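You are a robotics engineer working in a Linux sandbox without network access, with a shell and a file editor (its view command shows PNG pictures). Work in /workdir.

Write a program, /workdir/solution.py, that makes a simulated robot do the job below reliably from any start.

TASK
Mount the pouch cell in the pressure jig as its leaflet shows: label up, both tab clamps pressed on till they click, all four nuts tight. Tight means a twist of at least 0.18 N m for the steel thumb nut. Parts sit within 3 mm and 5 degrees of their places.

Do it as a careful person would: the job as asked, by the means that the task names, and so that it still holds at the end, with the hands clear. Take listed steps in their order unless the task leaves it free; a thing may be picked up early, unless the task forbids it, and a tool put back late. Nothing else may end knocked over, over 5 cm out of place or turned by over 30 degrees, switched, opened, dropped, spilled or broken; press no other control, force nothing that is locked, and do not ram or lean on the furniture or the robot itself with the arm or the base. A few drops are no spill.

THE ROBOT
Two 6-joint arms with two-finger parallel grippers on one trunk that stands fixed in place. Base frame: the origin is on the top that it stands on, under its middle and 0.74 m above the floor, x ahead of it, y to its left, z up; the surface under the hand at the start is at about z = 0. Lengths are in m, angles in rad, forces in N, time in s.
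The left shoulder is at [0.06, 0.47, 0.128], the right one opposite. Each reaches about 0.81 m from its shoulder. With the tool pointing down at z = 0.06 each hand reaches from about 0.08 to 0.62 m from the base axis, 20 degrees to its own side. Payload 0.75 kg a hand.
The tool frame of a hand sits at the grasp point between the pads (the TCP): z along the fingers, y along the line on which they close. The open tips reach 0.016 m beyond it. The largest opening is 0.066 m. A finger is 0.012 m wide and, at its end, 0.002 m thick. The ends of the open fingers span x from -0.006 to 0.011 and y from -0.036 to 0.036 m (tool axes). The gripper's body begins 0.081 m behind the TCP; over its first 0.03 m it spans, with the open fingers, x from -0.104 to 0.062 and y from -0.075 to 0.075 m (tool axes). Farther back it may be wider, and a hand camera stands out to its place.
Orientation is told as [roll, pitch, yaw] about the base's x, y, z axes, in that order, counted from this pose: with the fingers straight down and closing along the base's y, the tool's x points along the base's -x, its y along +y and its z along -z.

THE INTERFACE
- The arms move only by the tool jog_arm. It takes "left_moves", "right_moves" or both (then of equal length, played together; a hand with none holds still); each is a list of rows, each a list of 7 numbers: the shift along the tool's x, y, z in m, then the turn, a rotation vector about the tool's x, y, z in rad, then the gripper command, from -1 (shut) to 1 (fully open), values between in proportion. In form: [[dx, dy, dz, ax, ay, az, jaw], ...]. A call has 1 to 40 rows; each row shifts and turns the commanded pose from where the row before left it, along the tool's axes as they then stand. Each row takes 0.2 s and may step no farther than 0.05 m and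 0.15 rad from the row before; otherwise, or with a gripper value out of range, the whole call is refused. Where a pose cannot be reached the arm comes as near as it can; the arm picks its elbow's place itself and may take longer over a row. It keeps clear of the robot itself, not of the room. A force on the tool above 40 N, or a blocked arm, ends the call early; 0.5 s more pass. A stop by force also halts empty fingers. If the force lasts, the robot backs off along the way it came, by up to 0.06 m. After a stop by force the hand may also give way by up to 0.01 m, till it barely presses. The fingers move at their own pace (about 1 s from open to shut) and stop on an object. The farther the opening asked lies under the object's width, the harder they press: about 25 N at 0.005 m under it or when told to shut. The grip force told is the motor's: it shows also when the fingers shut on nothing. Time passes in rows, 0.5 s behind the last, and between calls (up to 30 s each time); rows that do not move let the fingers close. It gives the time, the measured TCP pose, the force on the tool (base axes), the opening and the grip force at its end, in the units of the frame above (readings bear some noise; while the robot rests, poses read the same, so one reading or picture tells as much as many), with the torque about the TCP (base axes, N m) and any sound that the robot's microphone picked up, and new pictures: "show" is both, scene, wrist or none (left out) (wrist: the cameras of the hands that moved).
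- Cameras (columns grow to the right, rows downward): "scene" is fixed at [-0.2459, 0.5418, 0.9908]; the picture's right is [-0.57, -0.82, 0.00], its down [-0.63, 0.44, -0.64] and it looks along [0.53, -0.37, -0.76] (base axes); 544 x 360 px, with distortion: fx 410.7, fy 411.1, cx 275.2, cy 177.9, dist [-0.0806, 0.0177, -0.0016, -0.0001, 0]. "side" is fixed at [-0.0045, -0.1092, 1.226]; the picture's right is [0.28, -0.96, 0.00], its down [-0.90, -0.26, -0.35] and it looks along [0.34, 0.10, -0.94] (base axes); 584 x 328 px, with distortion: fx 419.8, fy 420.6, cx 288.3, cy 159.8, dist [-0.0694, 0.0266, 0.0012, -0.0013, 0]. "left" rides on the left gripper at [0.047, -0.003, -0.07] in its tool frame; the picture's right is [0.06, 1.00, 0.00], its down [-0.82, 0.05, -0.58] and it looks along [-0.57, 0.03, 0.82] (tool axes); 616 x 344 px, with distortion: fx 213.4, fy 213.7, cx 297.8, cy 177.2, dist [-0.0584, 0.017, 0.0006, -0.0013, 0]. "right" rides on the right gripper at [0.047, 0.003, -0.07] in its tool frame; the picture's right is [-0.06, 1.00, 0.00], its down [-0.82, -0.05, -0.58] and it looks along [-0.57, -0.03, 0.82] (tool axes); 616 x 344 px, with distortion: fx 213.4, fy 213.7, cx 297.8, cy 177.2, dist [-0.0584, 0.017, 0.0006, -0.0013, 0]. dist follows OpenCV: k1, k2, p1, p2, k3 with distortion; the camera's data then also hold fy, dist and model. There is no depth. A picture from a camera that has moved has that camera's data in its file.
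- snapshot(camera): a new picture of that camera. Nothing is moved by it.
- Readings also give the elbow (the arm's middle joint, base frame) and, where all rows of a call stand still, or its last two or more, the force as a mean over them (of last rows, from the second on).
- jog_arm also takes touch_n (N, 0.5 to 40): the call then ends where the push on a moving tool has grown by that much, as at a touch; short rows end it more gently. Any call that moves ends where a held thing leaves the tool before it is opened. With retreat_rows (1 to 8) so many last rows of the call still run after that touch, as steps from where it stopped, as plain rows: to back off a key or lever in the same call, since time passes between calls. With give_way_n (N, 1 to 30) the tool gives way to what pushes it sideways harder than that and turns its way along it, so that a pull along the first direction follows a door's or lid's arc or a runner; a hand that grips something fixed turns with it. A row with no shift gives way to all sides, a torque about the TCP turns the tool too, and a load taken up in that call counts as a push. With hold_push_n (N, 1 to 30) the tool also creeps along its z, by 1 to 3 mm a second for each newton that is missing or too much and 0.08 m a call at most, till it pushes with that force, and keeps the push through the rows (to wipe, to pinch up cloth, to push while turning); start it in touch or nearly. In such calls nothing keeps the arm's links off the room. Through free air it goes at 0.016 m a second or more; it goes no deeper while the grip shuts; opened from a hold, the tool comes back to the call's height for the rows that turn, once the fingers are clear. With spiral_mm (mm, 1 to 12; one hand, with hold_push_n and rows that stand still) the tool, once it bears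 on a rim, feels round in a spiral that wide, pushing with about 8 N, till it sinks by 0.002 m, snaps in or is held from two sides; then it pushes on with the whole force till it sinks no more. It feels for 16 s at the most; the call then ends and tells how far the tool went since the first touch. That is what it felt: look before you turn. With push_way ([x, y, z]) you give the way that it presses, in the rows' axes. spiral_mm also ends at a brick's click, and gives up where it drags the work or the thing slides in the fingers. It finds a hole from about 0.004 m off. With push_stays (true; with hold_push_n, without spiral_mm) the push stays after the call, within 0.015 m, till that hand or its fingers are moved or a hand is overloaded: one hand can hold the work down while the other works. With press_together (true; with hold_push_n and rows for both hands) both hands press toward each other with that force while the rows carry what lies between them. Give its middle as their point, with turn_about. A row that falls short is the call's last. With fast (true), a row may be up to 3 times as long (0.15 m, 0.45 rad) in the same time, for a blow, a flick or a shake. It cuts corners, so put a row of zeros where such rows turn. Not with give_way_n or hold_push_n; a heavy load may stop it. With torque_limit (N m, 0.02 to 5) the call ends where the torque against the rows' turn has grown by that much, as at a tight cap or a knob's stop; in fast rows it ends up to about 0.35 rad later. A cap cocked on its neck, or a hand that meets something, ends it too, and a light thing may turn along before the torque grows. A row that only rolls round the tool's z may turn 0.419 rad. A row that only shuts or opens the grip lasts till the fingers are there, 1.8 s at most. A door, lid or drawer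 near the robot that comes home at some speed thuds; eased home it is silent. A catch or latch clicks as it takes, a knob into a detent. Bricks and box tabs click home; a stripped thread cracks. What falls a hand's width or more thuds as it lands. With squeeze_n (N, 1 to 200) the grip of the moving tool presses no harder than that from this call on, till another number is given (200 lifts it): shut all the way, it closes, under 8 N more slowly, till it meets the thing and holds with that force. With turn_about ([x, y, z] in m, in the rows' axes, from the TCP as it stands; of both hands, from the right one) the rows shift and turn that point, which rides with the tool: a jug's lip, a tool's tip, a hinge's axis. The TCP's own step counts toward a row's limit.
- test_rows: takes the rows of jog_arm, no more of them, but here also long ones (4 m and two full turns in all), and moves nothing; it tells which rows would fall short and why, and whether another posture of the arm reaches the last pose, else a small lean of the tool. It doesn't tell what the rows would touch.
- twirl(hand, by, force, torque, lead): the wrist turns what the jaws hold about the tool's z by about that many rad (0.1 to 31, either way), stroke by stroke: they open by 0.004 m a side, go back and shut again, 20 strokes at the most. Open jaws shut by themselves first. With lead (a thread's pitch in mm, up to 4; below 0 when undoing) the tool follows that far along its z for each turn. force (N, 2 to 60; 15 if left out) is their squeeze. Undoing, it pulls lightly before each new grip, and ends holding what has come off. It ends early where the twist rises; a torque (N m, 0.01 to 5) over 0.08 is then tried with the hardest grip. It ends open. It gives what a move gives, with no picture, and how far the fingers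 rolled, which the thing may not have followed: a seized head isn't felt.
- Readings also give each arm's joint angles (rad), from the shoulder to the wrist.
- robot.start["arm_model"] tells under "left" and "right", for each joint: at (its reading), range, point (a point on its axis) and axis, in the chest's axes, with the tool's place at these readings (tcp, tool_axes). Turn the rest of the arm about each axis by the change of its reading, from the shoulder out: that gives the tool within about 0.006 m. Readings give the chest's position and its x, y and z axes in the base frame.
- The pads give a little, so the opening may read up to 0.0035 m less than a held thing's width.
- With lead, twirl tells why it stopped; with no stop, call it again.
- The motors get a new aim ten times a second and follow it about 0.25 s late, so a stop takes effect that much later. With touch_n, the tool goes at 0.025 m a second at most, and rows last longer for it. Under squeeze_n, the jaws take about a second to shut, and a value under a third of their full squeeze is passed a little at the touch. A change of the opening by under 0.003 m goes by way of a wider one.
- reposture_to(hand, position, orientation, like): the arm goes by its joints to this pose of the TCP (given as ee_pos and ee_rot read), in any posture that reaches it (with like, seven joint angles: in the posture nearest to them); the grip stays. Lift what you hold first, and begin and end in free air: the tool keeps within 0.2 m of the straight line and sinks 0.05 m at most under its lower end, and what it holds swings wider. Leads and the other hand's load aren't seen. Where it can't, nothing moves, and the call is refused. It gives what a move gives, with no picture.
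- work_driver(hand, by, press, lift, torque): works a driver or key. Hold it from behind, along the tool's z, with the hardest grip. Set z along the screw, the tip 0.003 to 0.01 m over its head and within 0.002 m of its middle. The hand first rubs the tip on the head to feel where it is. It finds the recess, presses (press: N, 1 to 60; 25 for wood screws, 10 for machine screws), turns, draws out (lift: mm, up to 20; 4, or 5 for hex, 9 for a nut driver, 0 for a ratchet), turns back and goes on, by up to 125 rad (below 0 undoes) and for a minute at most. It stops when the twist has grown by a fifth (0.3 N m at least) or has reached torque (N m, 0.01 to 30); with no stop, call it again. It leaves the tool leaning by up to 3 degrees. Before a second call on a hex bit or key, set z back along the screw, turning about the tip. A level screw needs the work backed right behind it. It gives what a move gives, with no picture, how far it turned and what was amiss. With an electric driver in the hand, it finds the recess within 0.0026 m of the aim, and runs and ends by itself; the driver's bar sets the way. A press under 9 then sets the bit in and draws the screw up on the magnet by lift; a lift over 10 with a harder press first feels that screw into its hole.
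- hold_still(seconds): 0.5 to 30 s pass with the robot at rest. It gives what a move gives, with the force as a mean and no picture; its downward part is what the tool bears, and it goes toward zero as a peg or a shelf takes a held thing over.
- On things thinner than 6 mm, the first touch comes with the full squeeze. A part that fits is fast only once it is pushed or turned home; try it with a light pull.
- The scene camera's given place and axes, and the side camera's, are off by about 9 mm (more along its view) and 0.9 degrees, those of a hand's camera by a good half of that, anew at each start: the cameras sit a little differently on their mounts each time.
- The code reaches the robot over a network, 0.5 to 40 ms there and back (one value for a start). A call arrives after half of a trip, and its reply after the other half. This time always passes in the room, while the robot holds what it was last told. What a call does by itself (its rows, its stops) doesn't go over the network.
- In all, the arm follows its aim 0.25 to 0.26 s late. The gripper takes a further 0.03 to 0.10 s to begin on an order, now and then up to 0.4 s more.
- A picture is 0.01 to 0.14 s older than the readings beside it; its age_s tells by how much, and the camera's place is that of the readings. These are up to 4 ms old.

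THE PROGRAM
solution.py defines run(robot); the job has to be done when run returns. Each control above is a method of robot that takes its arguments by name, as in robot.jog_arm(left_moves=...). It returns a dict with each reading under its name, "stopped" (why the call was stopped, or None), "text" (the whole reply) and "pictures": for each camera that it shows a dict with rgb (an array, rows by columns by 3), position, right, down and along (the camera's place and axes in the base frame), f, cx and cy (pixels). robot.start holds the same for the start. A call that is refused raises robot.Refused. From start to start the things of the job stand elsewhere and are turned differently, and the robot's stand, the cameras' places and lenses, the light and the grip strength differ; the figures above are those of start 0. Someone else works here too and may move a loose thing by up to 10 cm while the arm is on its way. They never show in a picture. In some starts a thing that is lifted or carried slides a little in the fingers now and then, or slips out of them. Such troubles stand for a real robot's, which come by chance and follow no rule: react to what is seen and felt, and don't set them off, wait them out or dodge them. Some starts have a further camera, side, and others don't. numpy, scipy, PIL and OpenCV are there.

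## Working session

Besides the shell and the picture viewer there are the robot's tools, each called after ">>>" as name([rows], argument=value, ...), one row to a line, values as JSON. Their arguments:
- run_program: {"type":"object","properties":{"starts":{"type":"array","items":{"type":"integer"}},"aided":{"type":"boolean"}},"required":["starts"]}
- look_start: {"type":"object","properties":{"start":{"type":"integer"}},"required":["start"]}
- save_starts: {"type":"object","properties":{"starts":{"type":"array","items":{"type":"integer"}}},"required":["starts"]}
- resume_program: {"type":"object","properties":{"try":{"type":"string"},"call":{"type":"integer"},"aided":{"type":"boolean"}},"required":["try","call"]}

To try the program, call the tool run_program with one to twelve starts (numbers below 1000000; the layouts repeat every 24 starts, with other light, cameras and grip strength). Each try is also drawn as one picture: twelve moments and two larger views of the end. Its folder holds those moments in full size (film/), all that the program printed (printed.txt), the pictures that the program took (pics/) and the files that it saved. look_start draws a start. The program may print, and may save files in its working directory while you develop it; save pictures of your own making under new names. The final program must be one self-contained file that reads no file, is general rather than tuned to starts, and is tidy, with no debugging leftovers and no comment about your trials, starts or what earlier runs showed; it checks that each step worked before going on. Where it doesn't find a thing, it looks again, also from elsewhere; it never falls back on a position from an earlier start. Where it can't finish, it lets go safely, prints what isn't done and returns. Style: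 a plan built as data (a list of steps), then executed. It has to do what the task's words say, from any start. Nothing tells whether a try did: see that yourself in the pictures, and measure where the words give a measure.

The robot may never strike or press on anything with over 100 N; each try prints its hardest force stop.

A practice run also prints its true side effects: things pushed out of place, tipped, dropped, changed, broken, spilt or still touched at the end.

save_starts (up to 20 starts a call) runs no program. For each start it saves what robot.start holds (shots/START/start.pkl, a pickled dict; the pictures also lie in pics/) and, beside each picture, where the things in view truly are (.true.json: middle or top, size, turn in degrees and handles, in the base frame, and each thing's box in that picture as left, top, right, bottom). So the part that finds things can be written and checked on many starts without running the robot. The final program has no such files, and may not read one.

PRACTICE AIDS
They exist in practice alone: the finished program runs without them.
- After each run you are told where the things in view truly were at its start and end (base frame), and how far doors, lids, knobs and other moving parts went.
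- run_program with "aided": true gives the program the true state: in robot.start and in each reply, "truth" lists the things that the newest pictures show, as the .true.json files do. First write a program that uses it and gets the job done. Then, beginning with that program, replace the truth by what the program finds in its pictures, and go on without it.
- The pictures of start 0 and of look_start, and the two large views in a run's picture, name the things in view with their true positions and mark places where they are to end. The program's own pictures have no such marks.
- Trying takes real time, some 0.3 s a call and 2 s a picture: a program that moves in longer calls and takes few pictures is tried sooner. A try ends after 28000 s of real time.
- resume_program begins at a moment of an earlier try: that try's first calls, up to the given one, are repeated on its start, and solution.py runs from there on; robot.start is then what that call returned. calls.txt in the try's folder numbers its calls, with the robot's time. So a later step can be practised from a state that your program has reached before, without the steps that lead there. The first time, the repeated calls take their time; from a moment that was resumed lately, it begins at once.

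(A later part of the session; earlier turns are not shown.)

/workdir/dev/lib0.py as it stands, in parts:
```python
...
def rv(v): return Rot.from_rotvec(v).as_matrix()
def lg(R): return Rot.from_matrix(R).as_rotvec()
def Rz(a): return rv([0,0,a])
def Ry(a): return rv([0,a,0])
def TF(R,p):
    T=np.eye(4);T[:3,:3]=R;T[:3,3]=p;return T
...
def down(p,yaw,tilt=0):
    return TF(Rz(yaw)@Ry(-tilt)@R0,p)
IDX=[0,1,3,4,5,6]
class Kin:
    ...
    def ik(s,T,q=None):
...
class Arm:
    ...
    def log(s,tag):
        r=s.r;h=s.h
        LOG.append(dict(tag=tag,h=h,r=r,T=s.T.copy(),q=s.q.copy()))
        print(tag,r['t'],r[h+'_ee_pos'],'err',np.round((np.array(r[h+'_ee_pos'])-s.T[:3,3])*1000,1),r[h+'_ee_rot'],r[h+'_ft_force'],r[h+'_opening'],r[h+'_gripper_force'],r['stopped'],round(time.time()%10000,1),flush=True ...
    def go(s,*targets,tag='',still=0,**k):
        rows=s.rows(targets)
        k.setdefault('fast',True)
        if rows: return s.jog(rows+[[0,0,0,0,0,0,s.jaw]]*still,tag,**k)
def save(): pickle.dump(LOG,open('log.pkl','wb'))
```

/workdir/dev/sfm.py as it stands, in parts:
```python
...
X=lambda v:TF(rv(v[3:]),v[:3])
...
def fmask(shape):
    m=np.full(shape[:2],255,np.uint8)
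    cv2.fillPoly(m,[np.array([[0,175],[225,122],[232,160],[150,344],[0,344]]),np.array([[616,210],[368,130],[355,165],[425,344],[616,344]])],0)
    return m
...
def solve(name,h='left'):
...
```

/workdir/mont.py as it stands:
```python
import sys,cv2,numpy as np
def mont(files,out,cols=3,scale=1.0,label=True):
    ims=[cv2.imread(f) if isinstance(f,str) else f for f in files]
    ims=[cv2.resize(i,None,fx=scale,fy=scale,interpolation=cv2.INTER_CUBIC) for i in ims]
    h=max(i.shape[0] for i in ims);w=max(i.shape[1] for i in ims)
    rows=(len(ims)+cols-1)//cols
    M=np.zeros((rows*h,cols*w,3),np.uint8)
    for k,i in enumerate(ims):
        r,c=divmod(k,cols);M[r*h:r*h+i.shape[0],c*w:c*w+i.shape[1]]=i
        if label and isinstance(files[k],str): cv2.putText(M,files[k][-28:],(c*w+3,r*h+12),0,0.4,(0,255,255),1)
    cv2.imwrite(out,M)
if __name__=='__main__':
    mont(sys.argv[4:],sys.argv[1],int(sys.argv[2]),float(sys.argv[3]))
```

```bash
cd /workdir; cat > dev/a3.py <<'E'
from sfm import *
H=X(np.array([47.29,-2.81,-70.07,-489.9,-461.9,1459.5])/1000)
G=dict(off=[0.05]*6,he=[.005]*3+[.01]*3,sag=[.05]*6,base=[.003]*3+[.01]*3,link=([.002]*3+[.01]*3)*5,gain=[.02]*6,ecc=[.02]*12,back=[.01]*6,intr=[.02,.02,.02,.02],view=None)
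def run(name,groups,show=True):
    d=pickle.load(open(f'v/sfm_{name}.pkl','rb'));L=d['L'];k=Kin(L[0]['r'],'left');n=len(L)
    Q=np.array([k.ik(c@np.linalg.inv(H),np.array(l['r']['left_joint angles'])[IDX]) for c,l in zip(d['C0'],L)])
    SG=np.zeros((n,6))
    for i in range(1,n): SG[i]=np.where(abs(Q[i]-Q[i-1])>0.015,np.sign(Q[i]-Q[i-1]),SG[i-1])
    TG=[]
    for q in Q:
        T=np.eye(4);A=[];P=[];M=[]
        com=[k.pt[0],(k.pt[1]+2*k.pt[2])/3,(k.pt[2]+k.pt[3])/2,(k.pt[3]+k.pt[4])/2,k.pt[4]+0.05*k.T0[:3,2],k.T0[:3,3]-0.11*k.T0[:3,2]];m=[0,.8,.32,.41,.11,.6]
        for i in range(6):
            A.append(T[:3,:3]@k.ax[i]);P.append(T[:3,:3]@k.pt[i]+T[:3,3]);R=rv(k.ax[i]*(q[i]-k.at[i]));T=T@TF(R,k.pt[i]-R@k.pt[i]);M.append(T[:3,:3]@com[i]+T[:3,3])
        TG.append([sum(A[i]@np.cross(M[j]-P[i],[0,0,-9.81*m[j]]) for j in range(i,6)) for i in range(6)])
    TG=np.array(TG)
    sig={g:np.array(G[g] if g!='view' else ([.0005]*3+[.002]*3)*n) for g in groups};sl={};o=0
    for g in groups: sl[g]=slice(o,o+len(sig[g]));o+=len(sig[g])
    sg=np.concatenate([sig[g] for g in groups])
    def cams(th):
        v={g:th[sl[g]] for g in groups};q=Q+v['off']
        if 'sag' in v:q=q+TG*v['sag']
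        if 'gain' in v:q=q+(Q-Q.mean(0))*v['gain']
        if 'ecc' in v:q=q+np.sin(Q)*v['ecc'][:6]+np.cos(Q)*v['ecc'][6:]
        if 'back' in v:q=q-SG*v['back']
        T=np.tile(X(v['base']) if 'base' in v else np.eye(4),(n,1,1))
        for i in range(6):
            R=rv(k.ax[i]*(q[:,i]-k.at[i])[:,None]);M=np.tile(np.eye(4),(n,1,1));M[:,:3,:3]=R;M[:,:3,3]=k.pt[i]-R@k.pt[i]
            if i and 'link' in v:
                e=v['link'][6*i-6:6*i];R=rv(e[3:]);T=T@TF(R,k.pt[i]-R@k.pt[i]+e[:3])
            T=T@M
        T=T@H@X(v['he'])
        if 'view' in v:
            e=v['view'].reshape(n,6);T[:,:3,3]+=e[:,:3];T[:,:3,:3]=rv(e[:,3:])@T[:,:3,:3]
        return T
    vi,pi,x0=d['vi'],d['pi'],d['x'];ok=(np.bincount(pi)[pi]>=3)&(d['cnt'][vi]>12);vi,pi,x0=vi[ok],pi[ok],x0[ok];P=d['P'].copy();th=np.zeros(o)
    for it in range(14):
        C=cams(th);Jt=np.zeros((n,6,o))
        for a in range(o):
            t=th.copy();t[a]+=1e-5;C2=cams(t);Jt[:,:,a]=np.c_[C2[:,:3,3]-C[:,:3,3],lg(C2[:,:3,:3]@C[:,:3,:3].transpose(0,2,1))]/1e-5
        R=C[vi,:3,:3];dd=P[pi]-C[vi,:3,3];Y=np.einsum('nji,nj->ni',R,dd);z=np.maximum(Y[:,2],0.03)
        B=np.stack([x0,x0*0+[1,0],x0*0+[0,1],x0*(x0**2).sum(1)[:,None]],2);x=x0+(B@th[sl['intr']] if 'intr' in sl else 0)
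        r=(Y[:,:2]/z[:,None]-x)*213
        Jp=np.zeros((len(x),2,3));Jp[:,0,0]=Jp[:,1,1]=1/z;Jp[:,:,2]=-Y[:,:2]/z[:,None]**2;Jp=213*Jp@R.transpose(0,2,1)
        Jc=np.concatenate([-Jp,np.cross(Jp,dd[:,None])],2)@Jt[vi]
        if 'intr' in sl: Jc[:,:,sl['intr']]=-213*B
        s=max(0.5,10*0.6**it);w=1/np.sqrt(1+(r**2).sum(1)/s**2)/s
        rows=np.arange(2*len(x)).reshape(-1,2,1)+np.zeros(3,int);cols=(3*pi[:,None]+np.arange(3))[:,None]+np.zeros((2,1),int)
        J=sp.hstack([sp.csr_matrix((Jc*w[:,None,None]).reshape(-1,o)),sp.csr_matrix(((Jp*w[:,None,None]).ravel(),(rows.ravel(),cols.ravel())),shape=(2*len(x),P.size))]).tocsr()
        pw=np.r_[1/sg,np.full(P.size,1.)]**2;A=(J.T@J).toarray()+np.diag(pw)
        st=np.linalg.solve(A,-J.T@(r*w[:,None]).ravel()-pw*np.r_[th,np.zeros(P.size)]);th+=st[:o];P+=st[o:].reshape(-1,3)
    e=np.linalg.norm(r,axis=1);print(name,groups,'med %.3f cost %.0f'%(np.median(e),np.log(1+e**2/.25).sum()+((th/sg)**2).sum()))
    if show:
        sd=np.sqrt(np.diag(np.linalg.inv(A))[:o])
        for g in groups:
            if g=='view': print(g,th[sl[g]].reshape(-1,6)[d['cnt']>30].std(0)*1000)
            else: print('  ',g,th[sl[g]]*1000,'+-',sd[sl[g]]*1000)
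    return d,C,P,th
if __name__=='__main__':
    b=['off','he']
    for g in (b,b+['sag'],b+['sag','link'],b+['sag','gain'],b+['sag','ecc'],b+['sag','back'],b+['sag','intr'],b+['sag','view'],b+['sag','link','gain','ecc','back','intr']): run('006_start9',g,False)
    for s in (0,9,16): run(f'006_start{s}',b+['sag','back','gain','intr'])
E
time python3 dev/a3.py
```

```text
006_start9 ['off', 'he'] med 129.171 cost 14424
006_start9 ['off', 'he', 'sag'] med 148.572 cost 14702
006_start9 ['off', 'he', 'sag', 'link'] med 148.839 cost 14706
006_start9 ['off', 'he', 'sag', 'gain'] med 147.533 cost 14662
006_start9 ['off', 'he', 'sag', 'ecc'] med 146.172 cost 14661
006_start9 ['off', 'he', 'sag', 'back'] med 150.865 cost 14767
006_start9 ['off', 'he', 'sag', 'intr'] med 93.931 cost 14296
006_start9 ['off', 'he', 'sag', 'view'] med 148.290 cost 14676
006_start9 ['off', 'he', 'sag', 'link', 'gain', 'ecc', 'back', 'intr'] med 90.560 cost 14390
006_start0 ['off', 'he', 'sag', 'back', 'gain', 'intr'] med 96.539 cost 15407
   off [ -24.4  267.5 -104.   -85.8 -118.1    8.5] +- [39.7 37.1 47.3  9.8 36.9 20.5]
   he [  0.6  -4.7 -19.2  92.   29.3  -4.2] +- [4.6 4.6 4.8 8.5 8.9 8.6]
   sag [   0.   173.2 -306.    16.2   21.5   -0.1] +- [50.   7.4 20.8 49.4 43.6 50. ]
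   back [  9.8  12.5   7.6  -6.5   5.5 -29.7] +- [4.3 5.4 7.2 4.2 6.4 7.1]
   gain [ -15.9  -36.6    9.5   -5.6  -26.4 -128. ] +- [18.4 19.5 16.6 19.8 16.3 11.4]
   intr [-351.7    2.5 -211.1 -129.5] +- [12.7 11.2 12.3  5.4]
006_start9 ['off', 'he', 'sag', 'back', 'gain', 'intr'] med 90.984 cost 14380
   off [  4.6 140.2 -85.7 102.3 -22.3 131. ] +- [42.1 33.8 46.5 14.7 35.6 18.4]
   he [ -5.4  -6.3 -22.7 105.6  17.2  -6.1] +- [4.5 4.7 4.8 8.6 9.  9.2]
   sag [   0.    81.  -186.2   49.6   54.1    0.1] +- [50.   6.1 19.4 49.1 44.1 50. ]
   back [  5.3   7.3  -6.7   8.9 -13.4   0.8] +- [4.6 5.3 6.9 5.3 5.2 3.3]
   gain [ -22.8  -22.3   -2.   -13.9  -37.4 -112.8] +- [16.3 19.1 16.8 19.8 16.5 10.1]
   intr [-347.9  -33.1 -221.8 -196.2] +- [13.8 11.  11.7  8.4]
006_start16 ['off', 'he', 'sag', 'back', 'gain', 'intr'] med 89.209 cost 15632
   off [-23.9 248.9 -98.5 -37.7 -48.   47. ] +- [41.8 39.5 47.2 13.8 36.5 21.4]
   he [ -4.   -8.1 -18.2  91.9  28.4  -7.1] +- [4.7 4.7 4.8 8.6 9.1 9.2]
   sag [   0.   123.2 -283.9   25.4  116.9   -0. ] +- [50.   5.6 19.5 49.3 44.5 50. ]
   back [ 14.9  19.9 -10.    2.  -10.2   8.3] +- [6.2 5.2 6.8 4.4 5.1 5.3]
   gain [ -10.9  -28.6   28.3   -8.1  -57.6 -167.5] +- [18.  19.4 16.6 19.8 16.2 12.7]
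   intr [-357.8    3.6 -211.8 -199.8] +- [13.4 12.5 12.6  9. ]
real	0m19.599s
user	0m19.480s
sys	0m0.904s
```

```bash
cd /workdir; sed -i "s/T=T@H@X(v\['he'\])/T=T@k.T0@H@X(v['he'])/" dev/a3.py; python3 dev/a3.py
```

```text
006_start9 ['off', 'he'] med 0.229 cost 569
006_start9 ['off', 'he', 'sag'] med 0.231 cost 558
006_start9 ['off', 'he', 'sag', 'link'] med 0.218 cost 526
006_start9 ['off', 'he', 'sag', 'gain'] med 0.231 cost 556
006_start9 ['off', 'he', 'sag', 'ecc'] med 0.229 cost 550
006_start9 ['off', 'he', 'sag', 'back'] med 0.225 cost 537
006_start9 ['off', 'he', 'sag', 'intr'] med 0.228 cost 547
006_start9 ['off', 'he', 'sag', 'view'] med 0.193 cost 433
006_start9 ['off', 'he', 'sag', 'link', 'gain', 'ecc', 'back', 'intr'] med 0.206 cost 484
006_start0 ['off', 'he', 'sag', 'back', 'gain', 'intr'] med 0.216 cost 540
   off [ -0.    7.4  -0.2   0.7 -11.5  25.3] +- [45.4  3.6  2.3  0.4  1.1  9.8]
   he [  1.9  -1.8   3.7 -12.2   0.4  -1.4] +- [0.5 0.3 0.5 0.7 5.7 8. ]
   sag [  0.   -0.9  -0.  -15.9   3.9   0.2] +- [50.   0.7  0.7 17.1  2.9 50. ]
   back [-0.1 -0.   0.2 -0.1  0.2 -0.5] +- [0.1 0.1 0.1 0.1 0.1 0.3]
   gain [  0.7   3.9  -0.8 -10.   -0.4   0.1] +- [0.7 3.1 1.4 8.5 1.3 0.2]
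   intr [-1.7  2.4  2.  -0.5] +- [1.  0.5 0.9 0.5]
006_start9 ['off', 'he', 'sag', 'back', 'gain', 'intr'] med 0.219 cost 520
   off [ -0.  -11.7  -3.7 -73.8  -5.6  30.7] +- [44.8  3.8  2.5  0.3  1.1  9.8]
   he [-0.5 -1.6  7.  -6.1 -4.1 -4.3] +- [0.5 0.3 0.4 0.7 5.7 8. ]
   sag [ 0.   0.5  0.6 31.1 -7.3 -0.1] +- [50.   0.6  0.6 19.7  2.8 50. ]
   back [-0.1 -0.4 -0.1  0.   0.3  0.1] +- [0.1 0.1 0.1 0.1 0.1 0.2]
   gain [ 0.4 -4.4 -2.1 15.7 -2.   0.1] +- [ 0.8  2.6  1.4 10.4  1.2  0.2]
   intr [1.5 1.8 0.5 0.2] +- [1.  0.5 0.9 0.5]
006_start16 ['off', 'he', 'sag', 'back', 'gain', 'intr'] med 0.223 cost 591
   off [  0.   -3.3   2.6 -56.8   4.1  41.1] +- [45.1  3.   2.3  0.4  1.1  9.8]
   he [-5.9  0.2  4.7  2.6  2.1  0.9] +- [0.5 0.3 0.5 0.7 5.6 8. ]
   sag [ 0.  -0.2 -0.7  7.   2.2 -0. ] +- [50.   0.5  0.6  9.5  2.9 50. ]
   back [-0.1  0.   0.1  0.1 -0.   0.1] +- [0.1 0.1 0.1 0.1 0.1 0.2]
   gain [ 0.1  1.6 -1.1  1.4 -0.3 -0.2] +- [0.7 2.4 1.2 4.6 1.1 0.2]
   intr [ 0.4  2.   2.9 -0.1] +- [1.  0.5 0.9 0.5]
```

```bash
cd /workdir
python3 - <<'E'
import pickle,cv2,numpy as np
from mont import mont
L={s:pickle.load(open(f'runs/006_start{s}/log.pkl','rb')) for s in (0,9,16)}
for s in (0,16):
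    last=None
    for i,l in enumerate(L[s]):
        for t in l['r'].get('truth',[]):
            if t['name']=='pouch cell' and t['centre']!=last: last=t['centre'];print(s,l['tag'],l['r']['t'],l['r']['left_ee_pos'],L[s][i-1]['r']['left_ee_pos'],last)
g=lambda s,tag:[l['r']['pictures']['left']['rgb'][:,:,::-1].copy() for l in L[s] if l['tag']==tag]
J=g(16,'jaw');ga=lambda i:(255*(i/255.)**0.55).astype(np.uint8)
mont([ga(J[0][110:230,130:450]),ga(J[2][110:230,130:450])],'v/a.png',1,5)
mont([i[0:220,170:430] for i in g(9,'pouch cell')[:3]+g(9,'pressure plate')[:2]+g(9,'black top plate')[:1]],'v/b.png',3,2.2)
E
```

```text
0 start 0.0 [0.3586, 0.3442, 0.3082] [0.3074, 0.2, 0.1719] [0.4, 0.422, 0.011]
0 pouch cell 47.8 [0.4123, 0.4203, 0.065] [0.4035, 0.4218, 0.1674] [0.377, 0.364, 0.011]
0 pouch cell 49.2 [0.3518, 0.4295, 0.0607] [0.4123, 0.4203, 0.065] [0.375, 0.357, 0.011]
16 start 0.0 [0.3076, 0.2837, 0.2849] [0.3003, 0.2002, 0.1706] [0.379, 0.395, 0.011]
16 pouch cell 47.1 [0.388, 0.3909, 0.0684] [0.3817, 0.3919, 0.1669] [0.427, 0.399, 0.011]
16 pouch cell 48.5 [0.3297, 0.4058, 0.0623] [0.388, 0.3909, 0.0684] [0.471, 0.401, 0.011]
```

View /workdir/v/a.png

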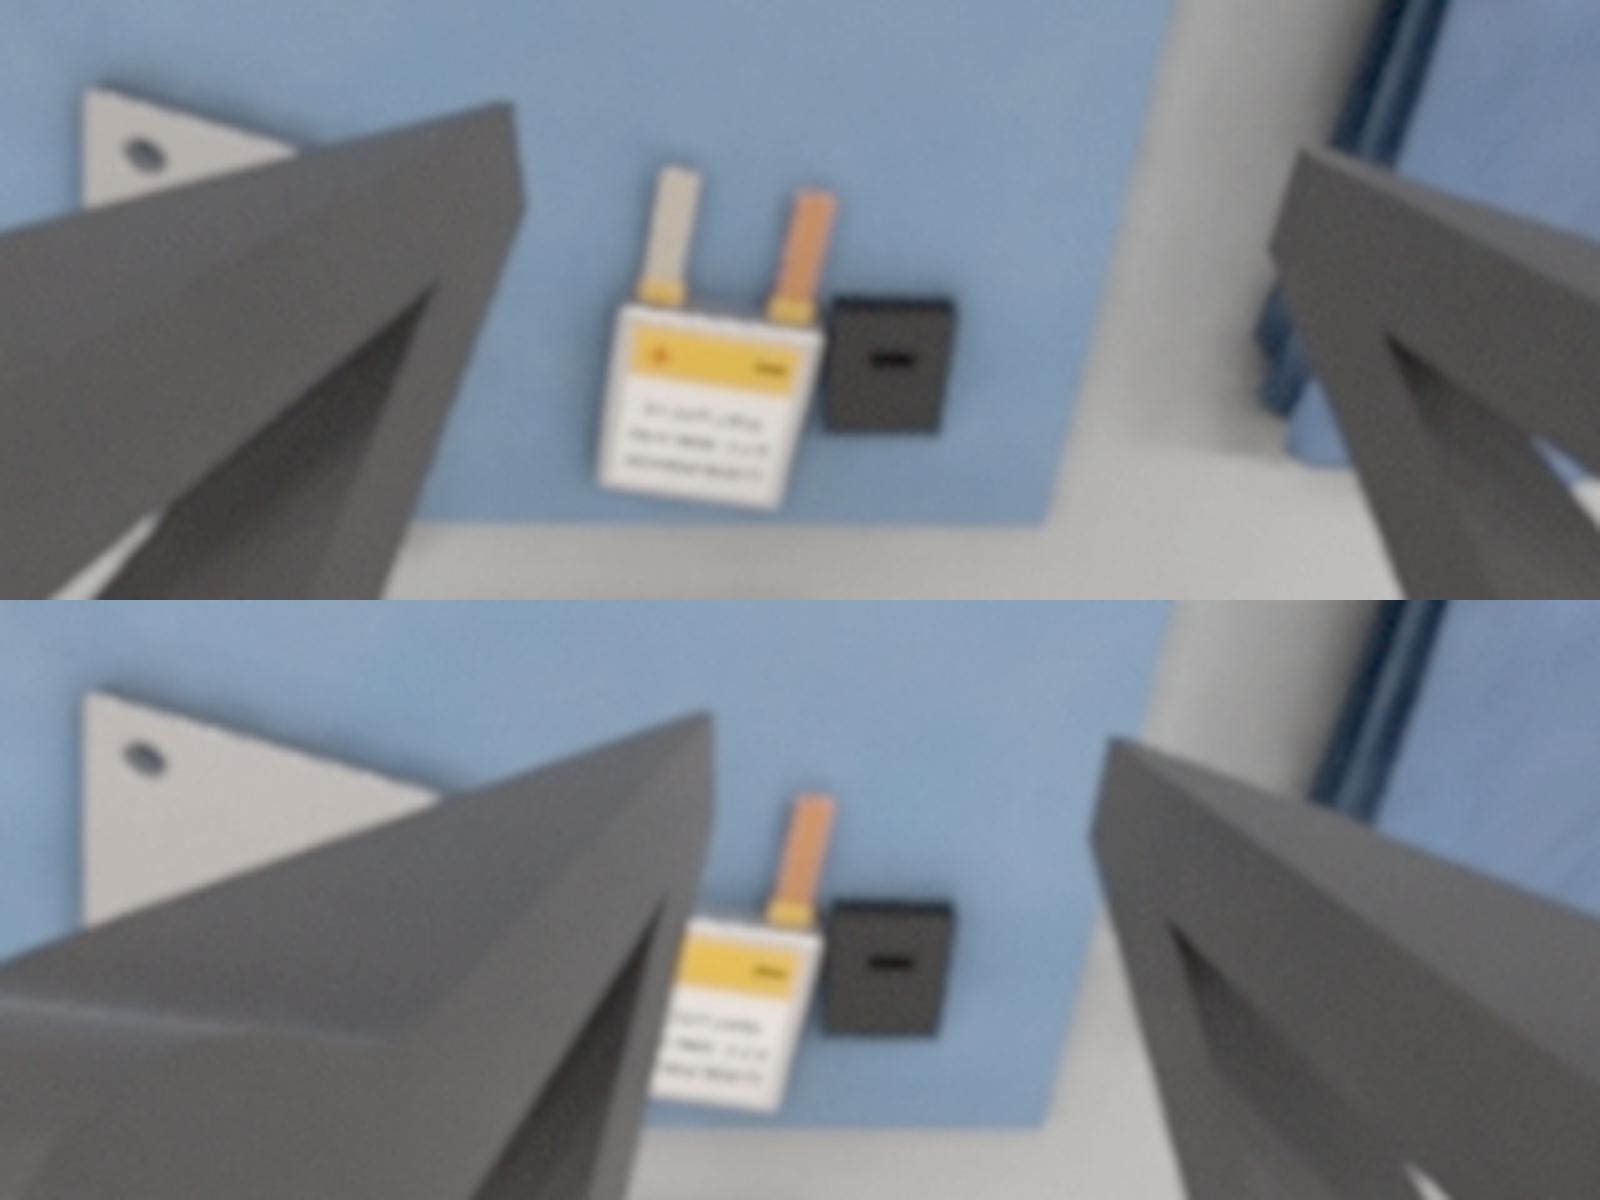

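```bash
cd /workdir; mkdir -p src; cat > src/10_geometry.py <<'E'
import itertools
from dataclasses import dataclass, field

import cv2
import numpy as np
from scipy import sparse
from scipy.sparse.csgraph import connected_components
from scipy.spatial.transform import Rotation

cv2.setNumThreads(1)

MM = 0.001
DEG = np.pi / 180
HAND = "left"
UP = np.array([0.0, 0.0, 1.0])


class Trouble(Exception):
    """An attempt did not work; the message says what was seen or felt."""


# ---------------------------------------------------------------- geometry

def rot(vector):
    return Rotation.from_rotvec(vector).as_matrix()


def rotvec(matrix):
    return Rotation.from_matrix(matrix).as_rotvec()


def about(axis, angle):
    """Rotation about the x (0), y (1) or z (2) axis."""
    i, j = (axis + 1) % 3, (axis + 2) % 3
    matrix = np.eye(3)
    matrix[i, i] = matrix[j, j] = np.cos(angle)
    matrix[j, i] = np.sin(angle)
    matrix[i, j] = -matrix[j, i]
    return matrix


def frame(position=(0, 0, 0), rotation=None):
    pose = np.eye(4)
    pose[:3, 3] = position
    if rotation is not None:
        pose[:3, :3] = rotation
    return pose


def inverse(pose):
    return frame(-pose[:3, :3].T @ pose[:3, 3], pose[:3, :3].T)


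def carry(pose, points):
    return np.asarray(points) @ pose[:3, :3].T + pose[:3, 3]


def twist(vector):
    """Pose from a shift and a rotation vector."""
    return frame(vector[:3], rot(vector[3:]))


def untwist(pose):
    return np.r_[pose[:3, 3], rotvec(pose[:3, :3])]


def shifted(pose, offset):
    return frame(pose[:3, 3] + offset, pose[:3, :3])


def length(vectors):
    return np.linalg.norm(vectors, axis=-1)


def unit(vectors):
    return vectors / np.maximum(length(vectors), 1e-12)[..., None]


def wrap(angle):
    return (angle + np.pi) % (2 * np.pi) - np.pi


def lean(pose):
    """Angle between a pose's z axis and the vertical, whichever way up."""
    return np.arccos(min(1.0, abs(pose[2, 2])))


def pointing_down(position, yaw, pitch=0.0, roll=0.0):
    """Tool pose whose camera faces `yaw`; a positive pitch swings the tips that way."""
    return frame(position, about(2, yaw) @ about(0, roll) @ about(1, np.pi - pitch))


class Kinematics:
    """The arm as a waist, two links and a spherical wrist."""

    JOINTS = [0, 1, 3, 4, 5, 6]

    def __init__(self, start):
        model = start["arm_model"][HAND]
        points, axes, at, self.limits = (
            np.array(model[key])[self.JOINTS] for key in ("point", "axis", "at", "range"))
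        self.sense = np.sign(axes[0, 2])
        self.shoulder = points[1] + start["chest position"]
        upper = about(2, -self.sense * at[0]) @ (points[2] - points[1])
        self.crank = np.arctan2(upper[0], upper[2]) - at[1]
        self.upper = length(upper)
        self.fore = length(points[4] - points[2])
        self.hand = length(model["tcp"] - points[4])

    def forward(self, q):
        waist = about(2, self.sense * q[0])
        fore = waist @ about(1, q[1] + q[2])
        tool = fore @ about(2, self.sense * q[3]) @ about(1, q[4]) @ about(2, self.sense * q[5])
        upper = waist @ about(1, q[1] + self.crank)
        reach = self.upper * upper[:, 2] + self.fore * fore[:, 2] + self.hand * tool[:, 2]
        return frame(self.shoulder + reach, tool)

    def solve(self, pose, margin=0.12):
        """Joint angles for a tool pose, elbow up, or None if it is out of reach."""
        wrist = pose[:3, 3] - self.hand * pose[:3, 2] - self.shoulder
        cosine = (wrist @ wrist - self.upper ** 2 - self.fore ** 2) / (2 * self.upper * self.fore)
        if abs(cosine) > np.cos(0.2):
            return None
        bend = np.arccos(cosine)
        swing = np.arctan2(np.hypot(*wrist[:2]), wrist[2]) - np.arctan2(
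            self.fore * np.sin(bend), self.upper + self.fore * cosine)
        waist = np.arctan2(wrist[1], wrist[0])
        rest = (about(2, waist) @ about(1, swing + bend)).T @ pose[:3, :3]
        q = np.array([self.sense * waist, swing - self.crank, bend + self.crank,
                      self.sense * np.arctan2(rest[1, 2], rest[0, 2]),
                      np.arccos(np.clip(rest[2, 2], -1, 1)),
                      self.sense * np.arctan2(rest[2, 1], -rest[2, 0])])
        inside = (q > self.limits[:, 0] + margin) & (q < self.limits[:, 1] - margin)
        return q if inside.all() and q[4] > 0.25 and abs(q[3]) < 1.6 else None

    def jacobian(self, q):
        pose = self.forward(q)
        columns = []
        for step in 1e-5 * np.eye(6):
            moved = self.forward(q + step)
            spin = moved[:3, :3] @ pose[:3, :3].T
            columns.append([*(moved - pose)[:3, 3], spin[2, 1], spin[0, 2], spin[1, 0]])
        return np.array(columns).T / 1e-5

    def read(self, reply):
        """Joint angles from a reply, sharpened by its more finely given tool pose."""
        q = np.array(reply[HAND + "_joint angles"])[self.JOINTS]
        pose = self.forward(q)
        told = Rotation.from_euler("xyz", reply[HAND + "_ee_rot"]).as_matrix() @ about(1, np.pi)
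        weight = np.array([5, 5, 5, 1, 1, 1])
        miss = weight * np.r_[reply[HAND + "_ee_pos"] - pose[:3, 3], rotvec(told @ pose[:3, :3].T)]
        slope = weight[:, None] * self.jacobian(q)
        return q + np.linalg.solve(slope.T @ slope + np.eye(6), slope.T @ miss)

    def bearing(self, position):
        return np.arctan2(position[1] - self.shoulder[1], position[0] - self.shoulder[0])

    def distance(self, position):
        return length(position[:2] - self.shoulder[:2])
E
cat > dev/cov.py <<'E'
exec(open('src/10_geometry.py').read())
import pickle
st=pickle.load(open('shots/0/start.pkl','rb'));k=Kinematics(st)
print(k.upper,k.fore,k.hand,k.crank,k.forward(k.read(st))[:3,3],k.solve(k.forward(k.read(st))))
H=twist(np.array([47.29,-2.81,-70.07,-489.9,-461.9,1459.5])/1000)
# bearing, reach, height, turn, pitch, roll
S=[(-0.15,0.36,0.24,0,-0.25,0),(-0.2,0.22,0.2,-0.3,-0.45,0),(-0.75,0.22,0.22,0,-0.45,0),(-1.3,0.22,0.2,0,-0.4,0),(-1.3,0.42,0.2,0.3,-0.25,0),(-1.05,0.50,0.2,0.0,-0.1,0),(-0.8,0.55,0.2,0,0.05,0),(-0.45,0.46,0.22,0,-0.2,0),(-0.8,0.36,0.3,0,-0.15,0),
(-1.0,0.5,0.18,1.4,-0.1,-0.25),(-0.7,0.42,0.2,2.7,-0.1,0),(-0.75,0.34,0.17,1.2,-0.2,0.3),(-0.5,0.45,0.18,-1.3,-0.1,0.25),(-0.6,0.42,0.2,-2.6,-0.1,0)]
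g=np.stack(np.meshgrid(np.arange(0.68,0,-0.04),np.arange(0.52,-0.2,-0.04),[0.01],indexing='ij'),-1)[:,:,0];N=np.zeros(g.shape[:2],int)
import sys;sys.path.insert(0,'dev');from sfm import fmask
m=fmask((344,616))
for a,r,z,t,p,ro in S:
    T=pointing_down([.06+r*np.cos(a),.47+r*np.sin(a),z],a+t,p,ro);q=k.solve(T);print(T[:3,3].round(2),None if q is None else q.round(2))
    Y=carry(inverse(T@H),g);u=(Y[...,:2]/Y[...,2:]*208+[298,177]).astype(int);ok=(Y[...,2]>0)&(u>=0).all(-1)&(u<[616,344]).all(-1)&(length(Y)<0.45)
    N[ok]+=m[u[ok][:,1],u[ok][:,0]]>0
print(N)
E
python3 dev/cov.py
```

```text
0.3059094964201014 0.299939893978777 0.19971932805815268 0.19618156393854258 [0.35862842 0.34412021 0.30827811] [ 0.39985407 -0.0753814   1.38898127 -0.00204398  1.8425234   0.39763862]
[0.4 0.4 0.2] [ 0.1  0.2  1.3 -0.   1.9 -0. ]
[0.3 0.4 0.2] [ 0.3 -0.2  1.9 -0.1  1.8 -0.2]
[0.2 0.3 0.2] [ 0.8 -0.2  1.9 -0.   1.9 -0. ]
[0.1 0.3 0.2] [ 1.3 -0.2  1.9 -0.   1.8 -0. ]
[0.2 0.1 0.2] [1.3 0.4 1.2 0.1 1.8 0.3]
[0.3 0.  0.2] [ 1.1  0.6  0.7 -0.   1.9 -0. ]
[0.4 0.1 0.2] None
[0.5 0.3 0.2] [ 0.5  0.5  0.8 -0.   2.  -0. ]
[0.3 0.2 0.3] [ 0.8  0.1  1.2 -0.   2.  -0. ]
[0.3 0.1 0.2] [0.9 0.3 1.3 0.2 1.3 1.3]
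[0.4 0.2 0.2] [0.7 0.1 1.5 0.1 1.4 2.7]
[0.3 0.2 0.2] [0.7 0.2 1.6 0.1 1.7 1.2]
[0.5 0.2 0.2] [ 0.6  0.2  1.5 -0.2  1.2 -1.2]
[0.4 0.2 0.2] [ 0.6  0.1  1.5 -0.1  1.4 -2.6]
[[ 1  1  1  1  2  4  5  3  3  2  1  1  1  1  1  1  1  0]
 [ 2  1  1  2  3  5  6  5  3  4  2  2  2  3  2  1  1  1]
 [ 2  3  3  2  3  6  6  8  5  4  3  2  3  3  3  1  1  1]
 [ 2  3  4  4  4  5  7  7  6  5  5  3  3  3  3  2  2  2]
 [ 1  4  4  4  4  7  8  8  7  6  4  3  3  3  3  2  2  2]
 [ 3  5  5  6  6  7  7  9 11  8  6  6  4  4  4  3  1  2]
 [ 3  5  6  7  7  9  9  9  9 10  8  6  5  4  6  4  4  2]
 [ 5  6  7  8  8 11 10 10  9  9 11  9  7  6  7  4  4  3]
 [ 4  5  7  6  6 10 10 10  7  9  8  9  9  8  7  5  5  3]
 [ 2  5  4  6  7 10  9  8  8  9  9  9  7  7  7  5  4  3]
 [ 2  4  5  4  7 10  9  9  8  9  8  7  6  6  5  3  2  2]
 [ 2  3  5  5  6  6  7  7  7  7  7  6  5  3  2  2  2  2]
 [ 3  3  5  5  6  5  5  7  6  6  5  4  5  5  3  2  1  1]
 [ 3  3  4  6  6  6  4  3  5  5  5  5  5  4  3  2  2  1]
 [ 1  3  3  4  6  4  4  3  3  6  6  5  4  4  2  1  1  1]
 [ 1  1  2  4  3  3  3  3  3  2  4  4  3  3  2  2  1  1]
 [ 0  1  0  1  2  3  3  3  2  2  4  2  2  2  3  1  1  1]]
```

```bash
cd /workdir; python3 - <<'E'
import pickle,numpy as np
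for c in ('scene','side'): print(np.array([pickle.load(open(f'shots/{s}/start.pkl','rb'))['pictures'][c]['position'] for s in range(24)]).T.round(2).tolist())
print({(p['f'],p['cx'],p['rgb'].shape) for p in [pickle.load(open(f'shots/{s}/start.pkl','rb'))['pictures']['left'] for s in range(24)]})
E
cat dev/lib0.py - > solution.py <<'E'
def run(robot):
    A=Arm(robot,'left'); A.log('start')
    sh=np.array([0.06,0.47])
    A.r=robot.reposture_to(hand='left',position=A.r['left_ee_pos'],orientation=A.r['left_ee_rot'],like=A.r['left_joint angles']);A.log('repost')
    S=[(-0.05,0.42,0.22,0,-0.2,0),(-0.2,0.22,0.2,-0.3,-0.45,0),(-0.75,0.22,0.22,0,-0.45,0),(-1.3,0.22,0.2,-0.2,-0.4,0),(-1.3,0.42,0.2,0.0,-0.25,0),(-1.1,0.50,0.2,0.0,-0.1,0),(-0.82,0.54,0.2,0,0.08,0),(-0.45,0.46,0.22,0,-0.2,0),(-0.8,0.36,0.3,0,-0.15,0),
(-1.0,0.5,0.18,1.2,-0.1,-0.25),(-0.7,0.42,0.2,2.7,-0.1,0),(-0.75,0.34,0.17,1.2,-0.2,0.3),(-0.5,0.45,0.18,-1.3,-0.1,0.25),(-0.75,0.42,0.2,-2.2,-0.1,0)]
    for a,r,z,t,p,ro in S:
        A.go(TF(Rz(a+t)@rv([ro,0,0])@Ry(np.pi-p),[.06+r*np.cos(a),.47+r*np.sin(a),z]),tag='survey',still=1,show='wrist')
    c=np.array([t for t in robot.start['truth'] if t['name']=='jig base'][0]['centre'])*[1,1,0];a0=np.arctan2(c[1]-.47,c[0]-.06)
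    for da in (-2.1,0,2.1):
        a=a0+da; u=np.array([np.cos(a),np.sin(a),0])
        A.go(down(c+u*0.0+[0,0,0.145],a,-0.1),tag='jig',still=1,show='wrist')
    rng=np.random.default_rng(0)
    A.go(down([0.3,0.21,0.17],-0.8)); q0=A.q.copy()
    for i in range(16):
        A.go(q0+rng.normal(0,0.02,6),tag='fric',still=1,fast=False)
    for i in range(3):
        A.go(q0+0.025,tag='fric',still=1,fast=False);A.go(q0-0.025,tag='fric',still=1,fast=False)
    save()
E
```

```text
[[-0.25, -0.17, 0.14, -0.34, -0.42, 0.63, -0.36, -0.29, -0.27, -0.27, 0.68, -0.15, 0.73, -0.2, -0.17, -0.21, -0.31, -0.21, -0.1, -0.17, -0.16, 0.26, 0.18, -0.3], [0.54, -0.47, 0.79, 0.83, 0.62, 0.75, 0.97, -0.44, -0.47, -0.47, 0.54, -0.38, 0.63, -0.45, -0.44, -0.45, 0.62, -0.47, -0.46, 0.48, -0.12, 1.1, 0.88, 0.62], [0.99, 0.87, 0.77, 1.09, 1.09, 0.7, 1.52, 0.89, 0.79, 0.8, 0.86, 0.97, 0.78, 0.89, 0.91, 0.96, 1.22, 0.87, 0.95, 0.89, 1.09, 0.96, 0.66, 0.8]]
[[-0.0, -0.18, 0.04, -0.12, -0.04, 0.0, 0.06, 0.07, -0.18, -0.11, 0.16, -0.17, -0.06, -0.05, -0.06, -0.09, 0.1, -0.02, -0.15, 0.11, -0.16, 0.05, -0.14, -0.07], [-0.11, -0.09, -0.19, -0.06, -0.15, 0.88, -0.12, -0.03, -0.25, -0.2, -0.0, 0.14, -0.23, 0.15, 0.06, 0.14, -0.05, 0.18, 0.27, -0.15, 0.38, -0.06, -0.15, -0.15], [1.23, 1.4, 1.12, 1.48, 1.45, 0.41, 1.17, 1.15, 1.38, 1.41, 1.1, 1.43, 1.1, 1.08, 1.46, 1.13, 1.16, 1.09, 1.41, 1.12, 1.42, 1.14, 1.46, 1.14]]
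{(213.4, 297.8, (344, 616, 3))}
```

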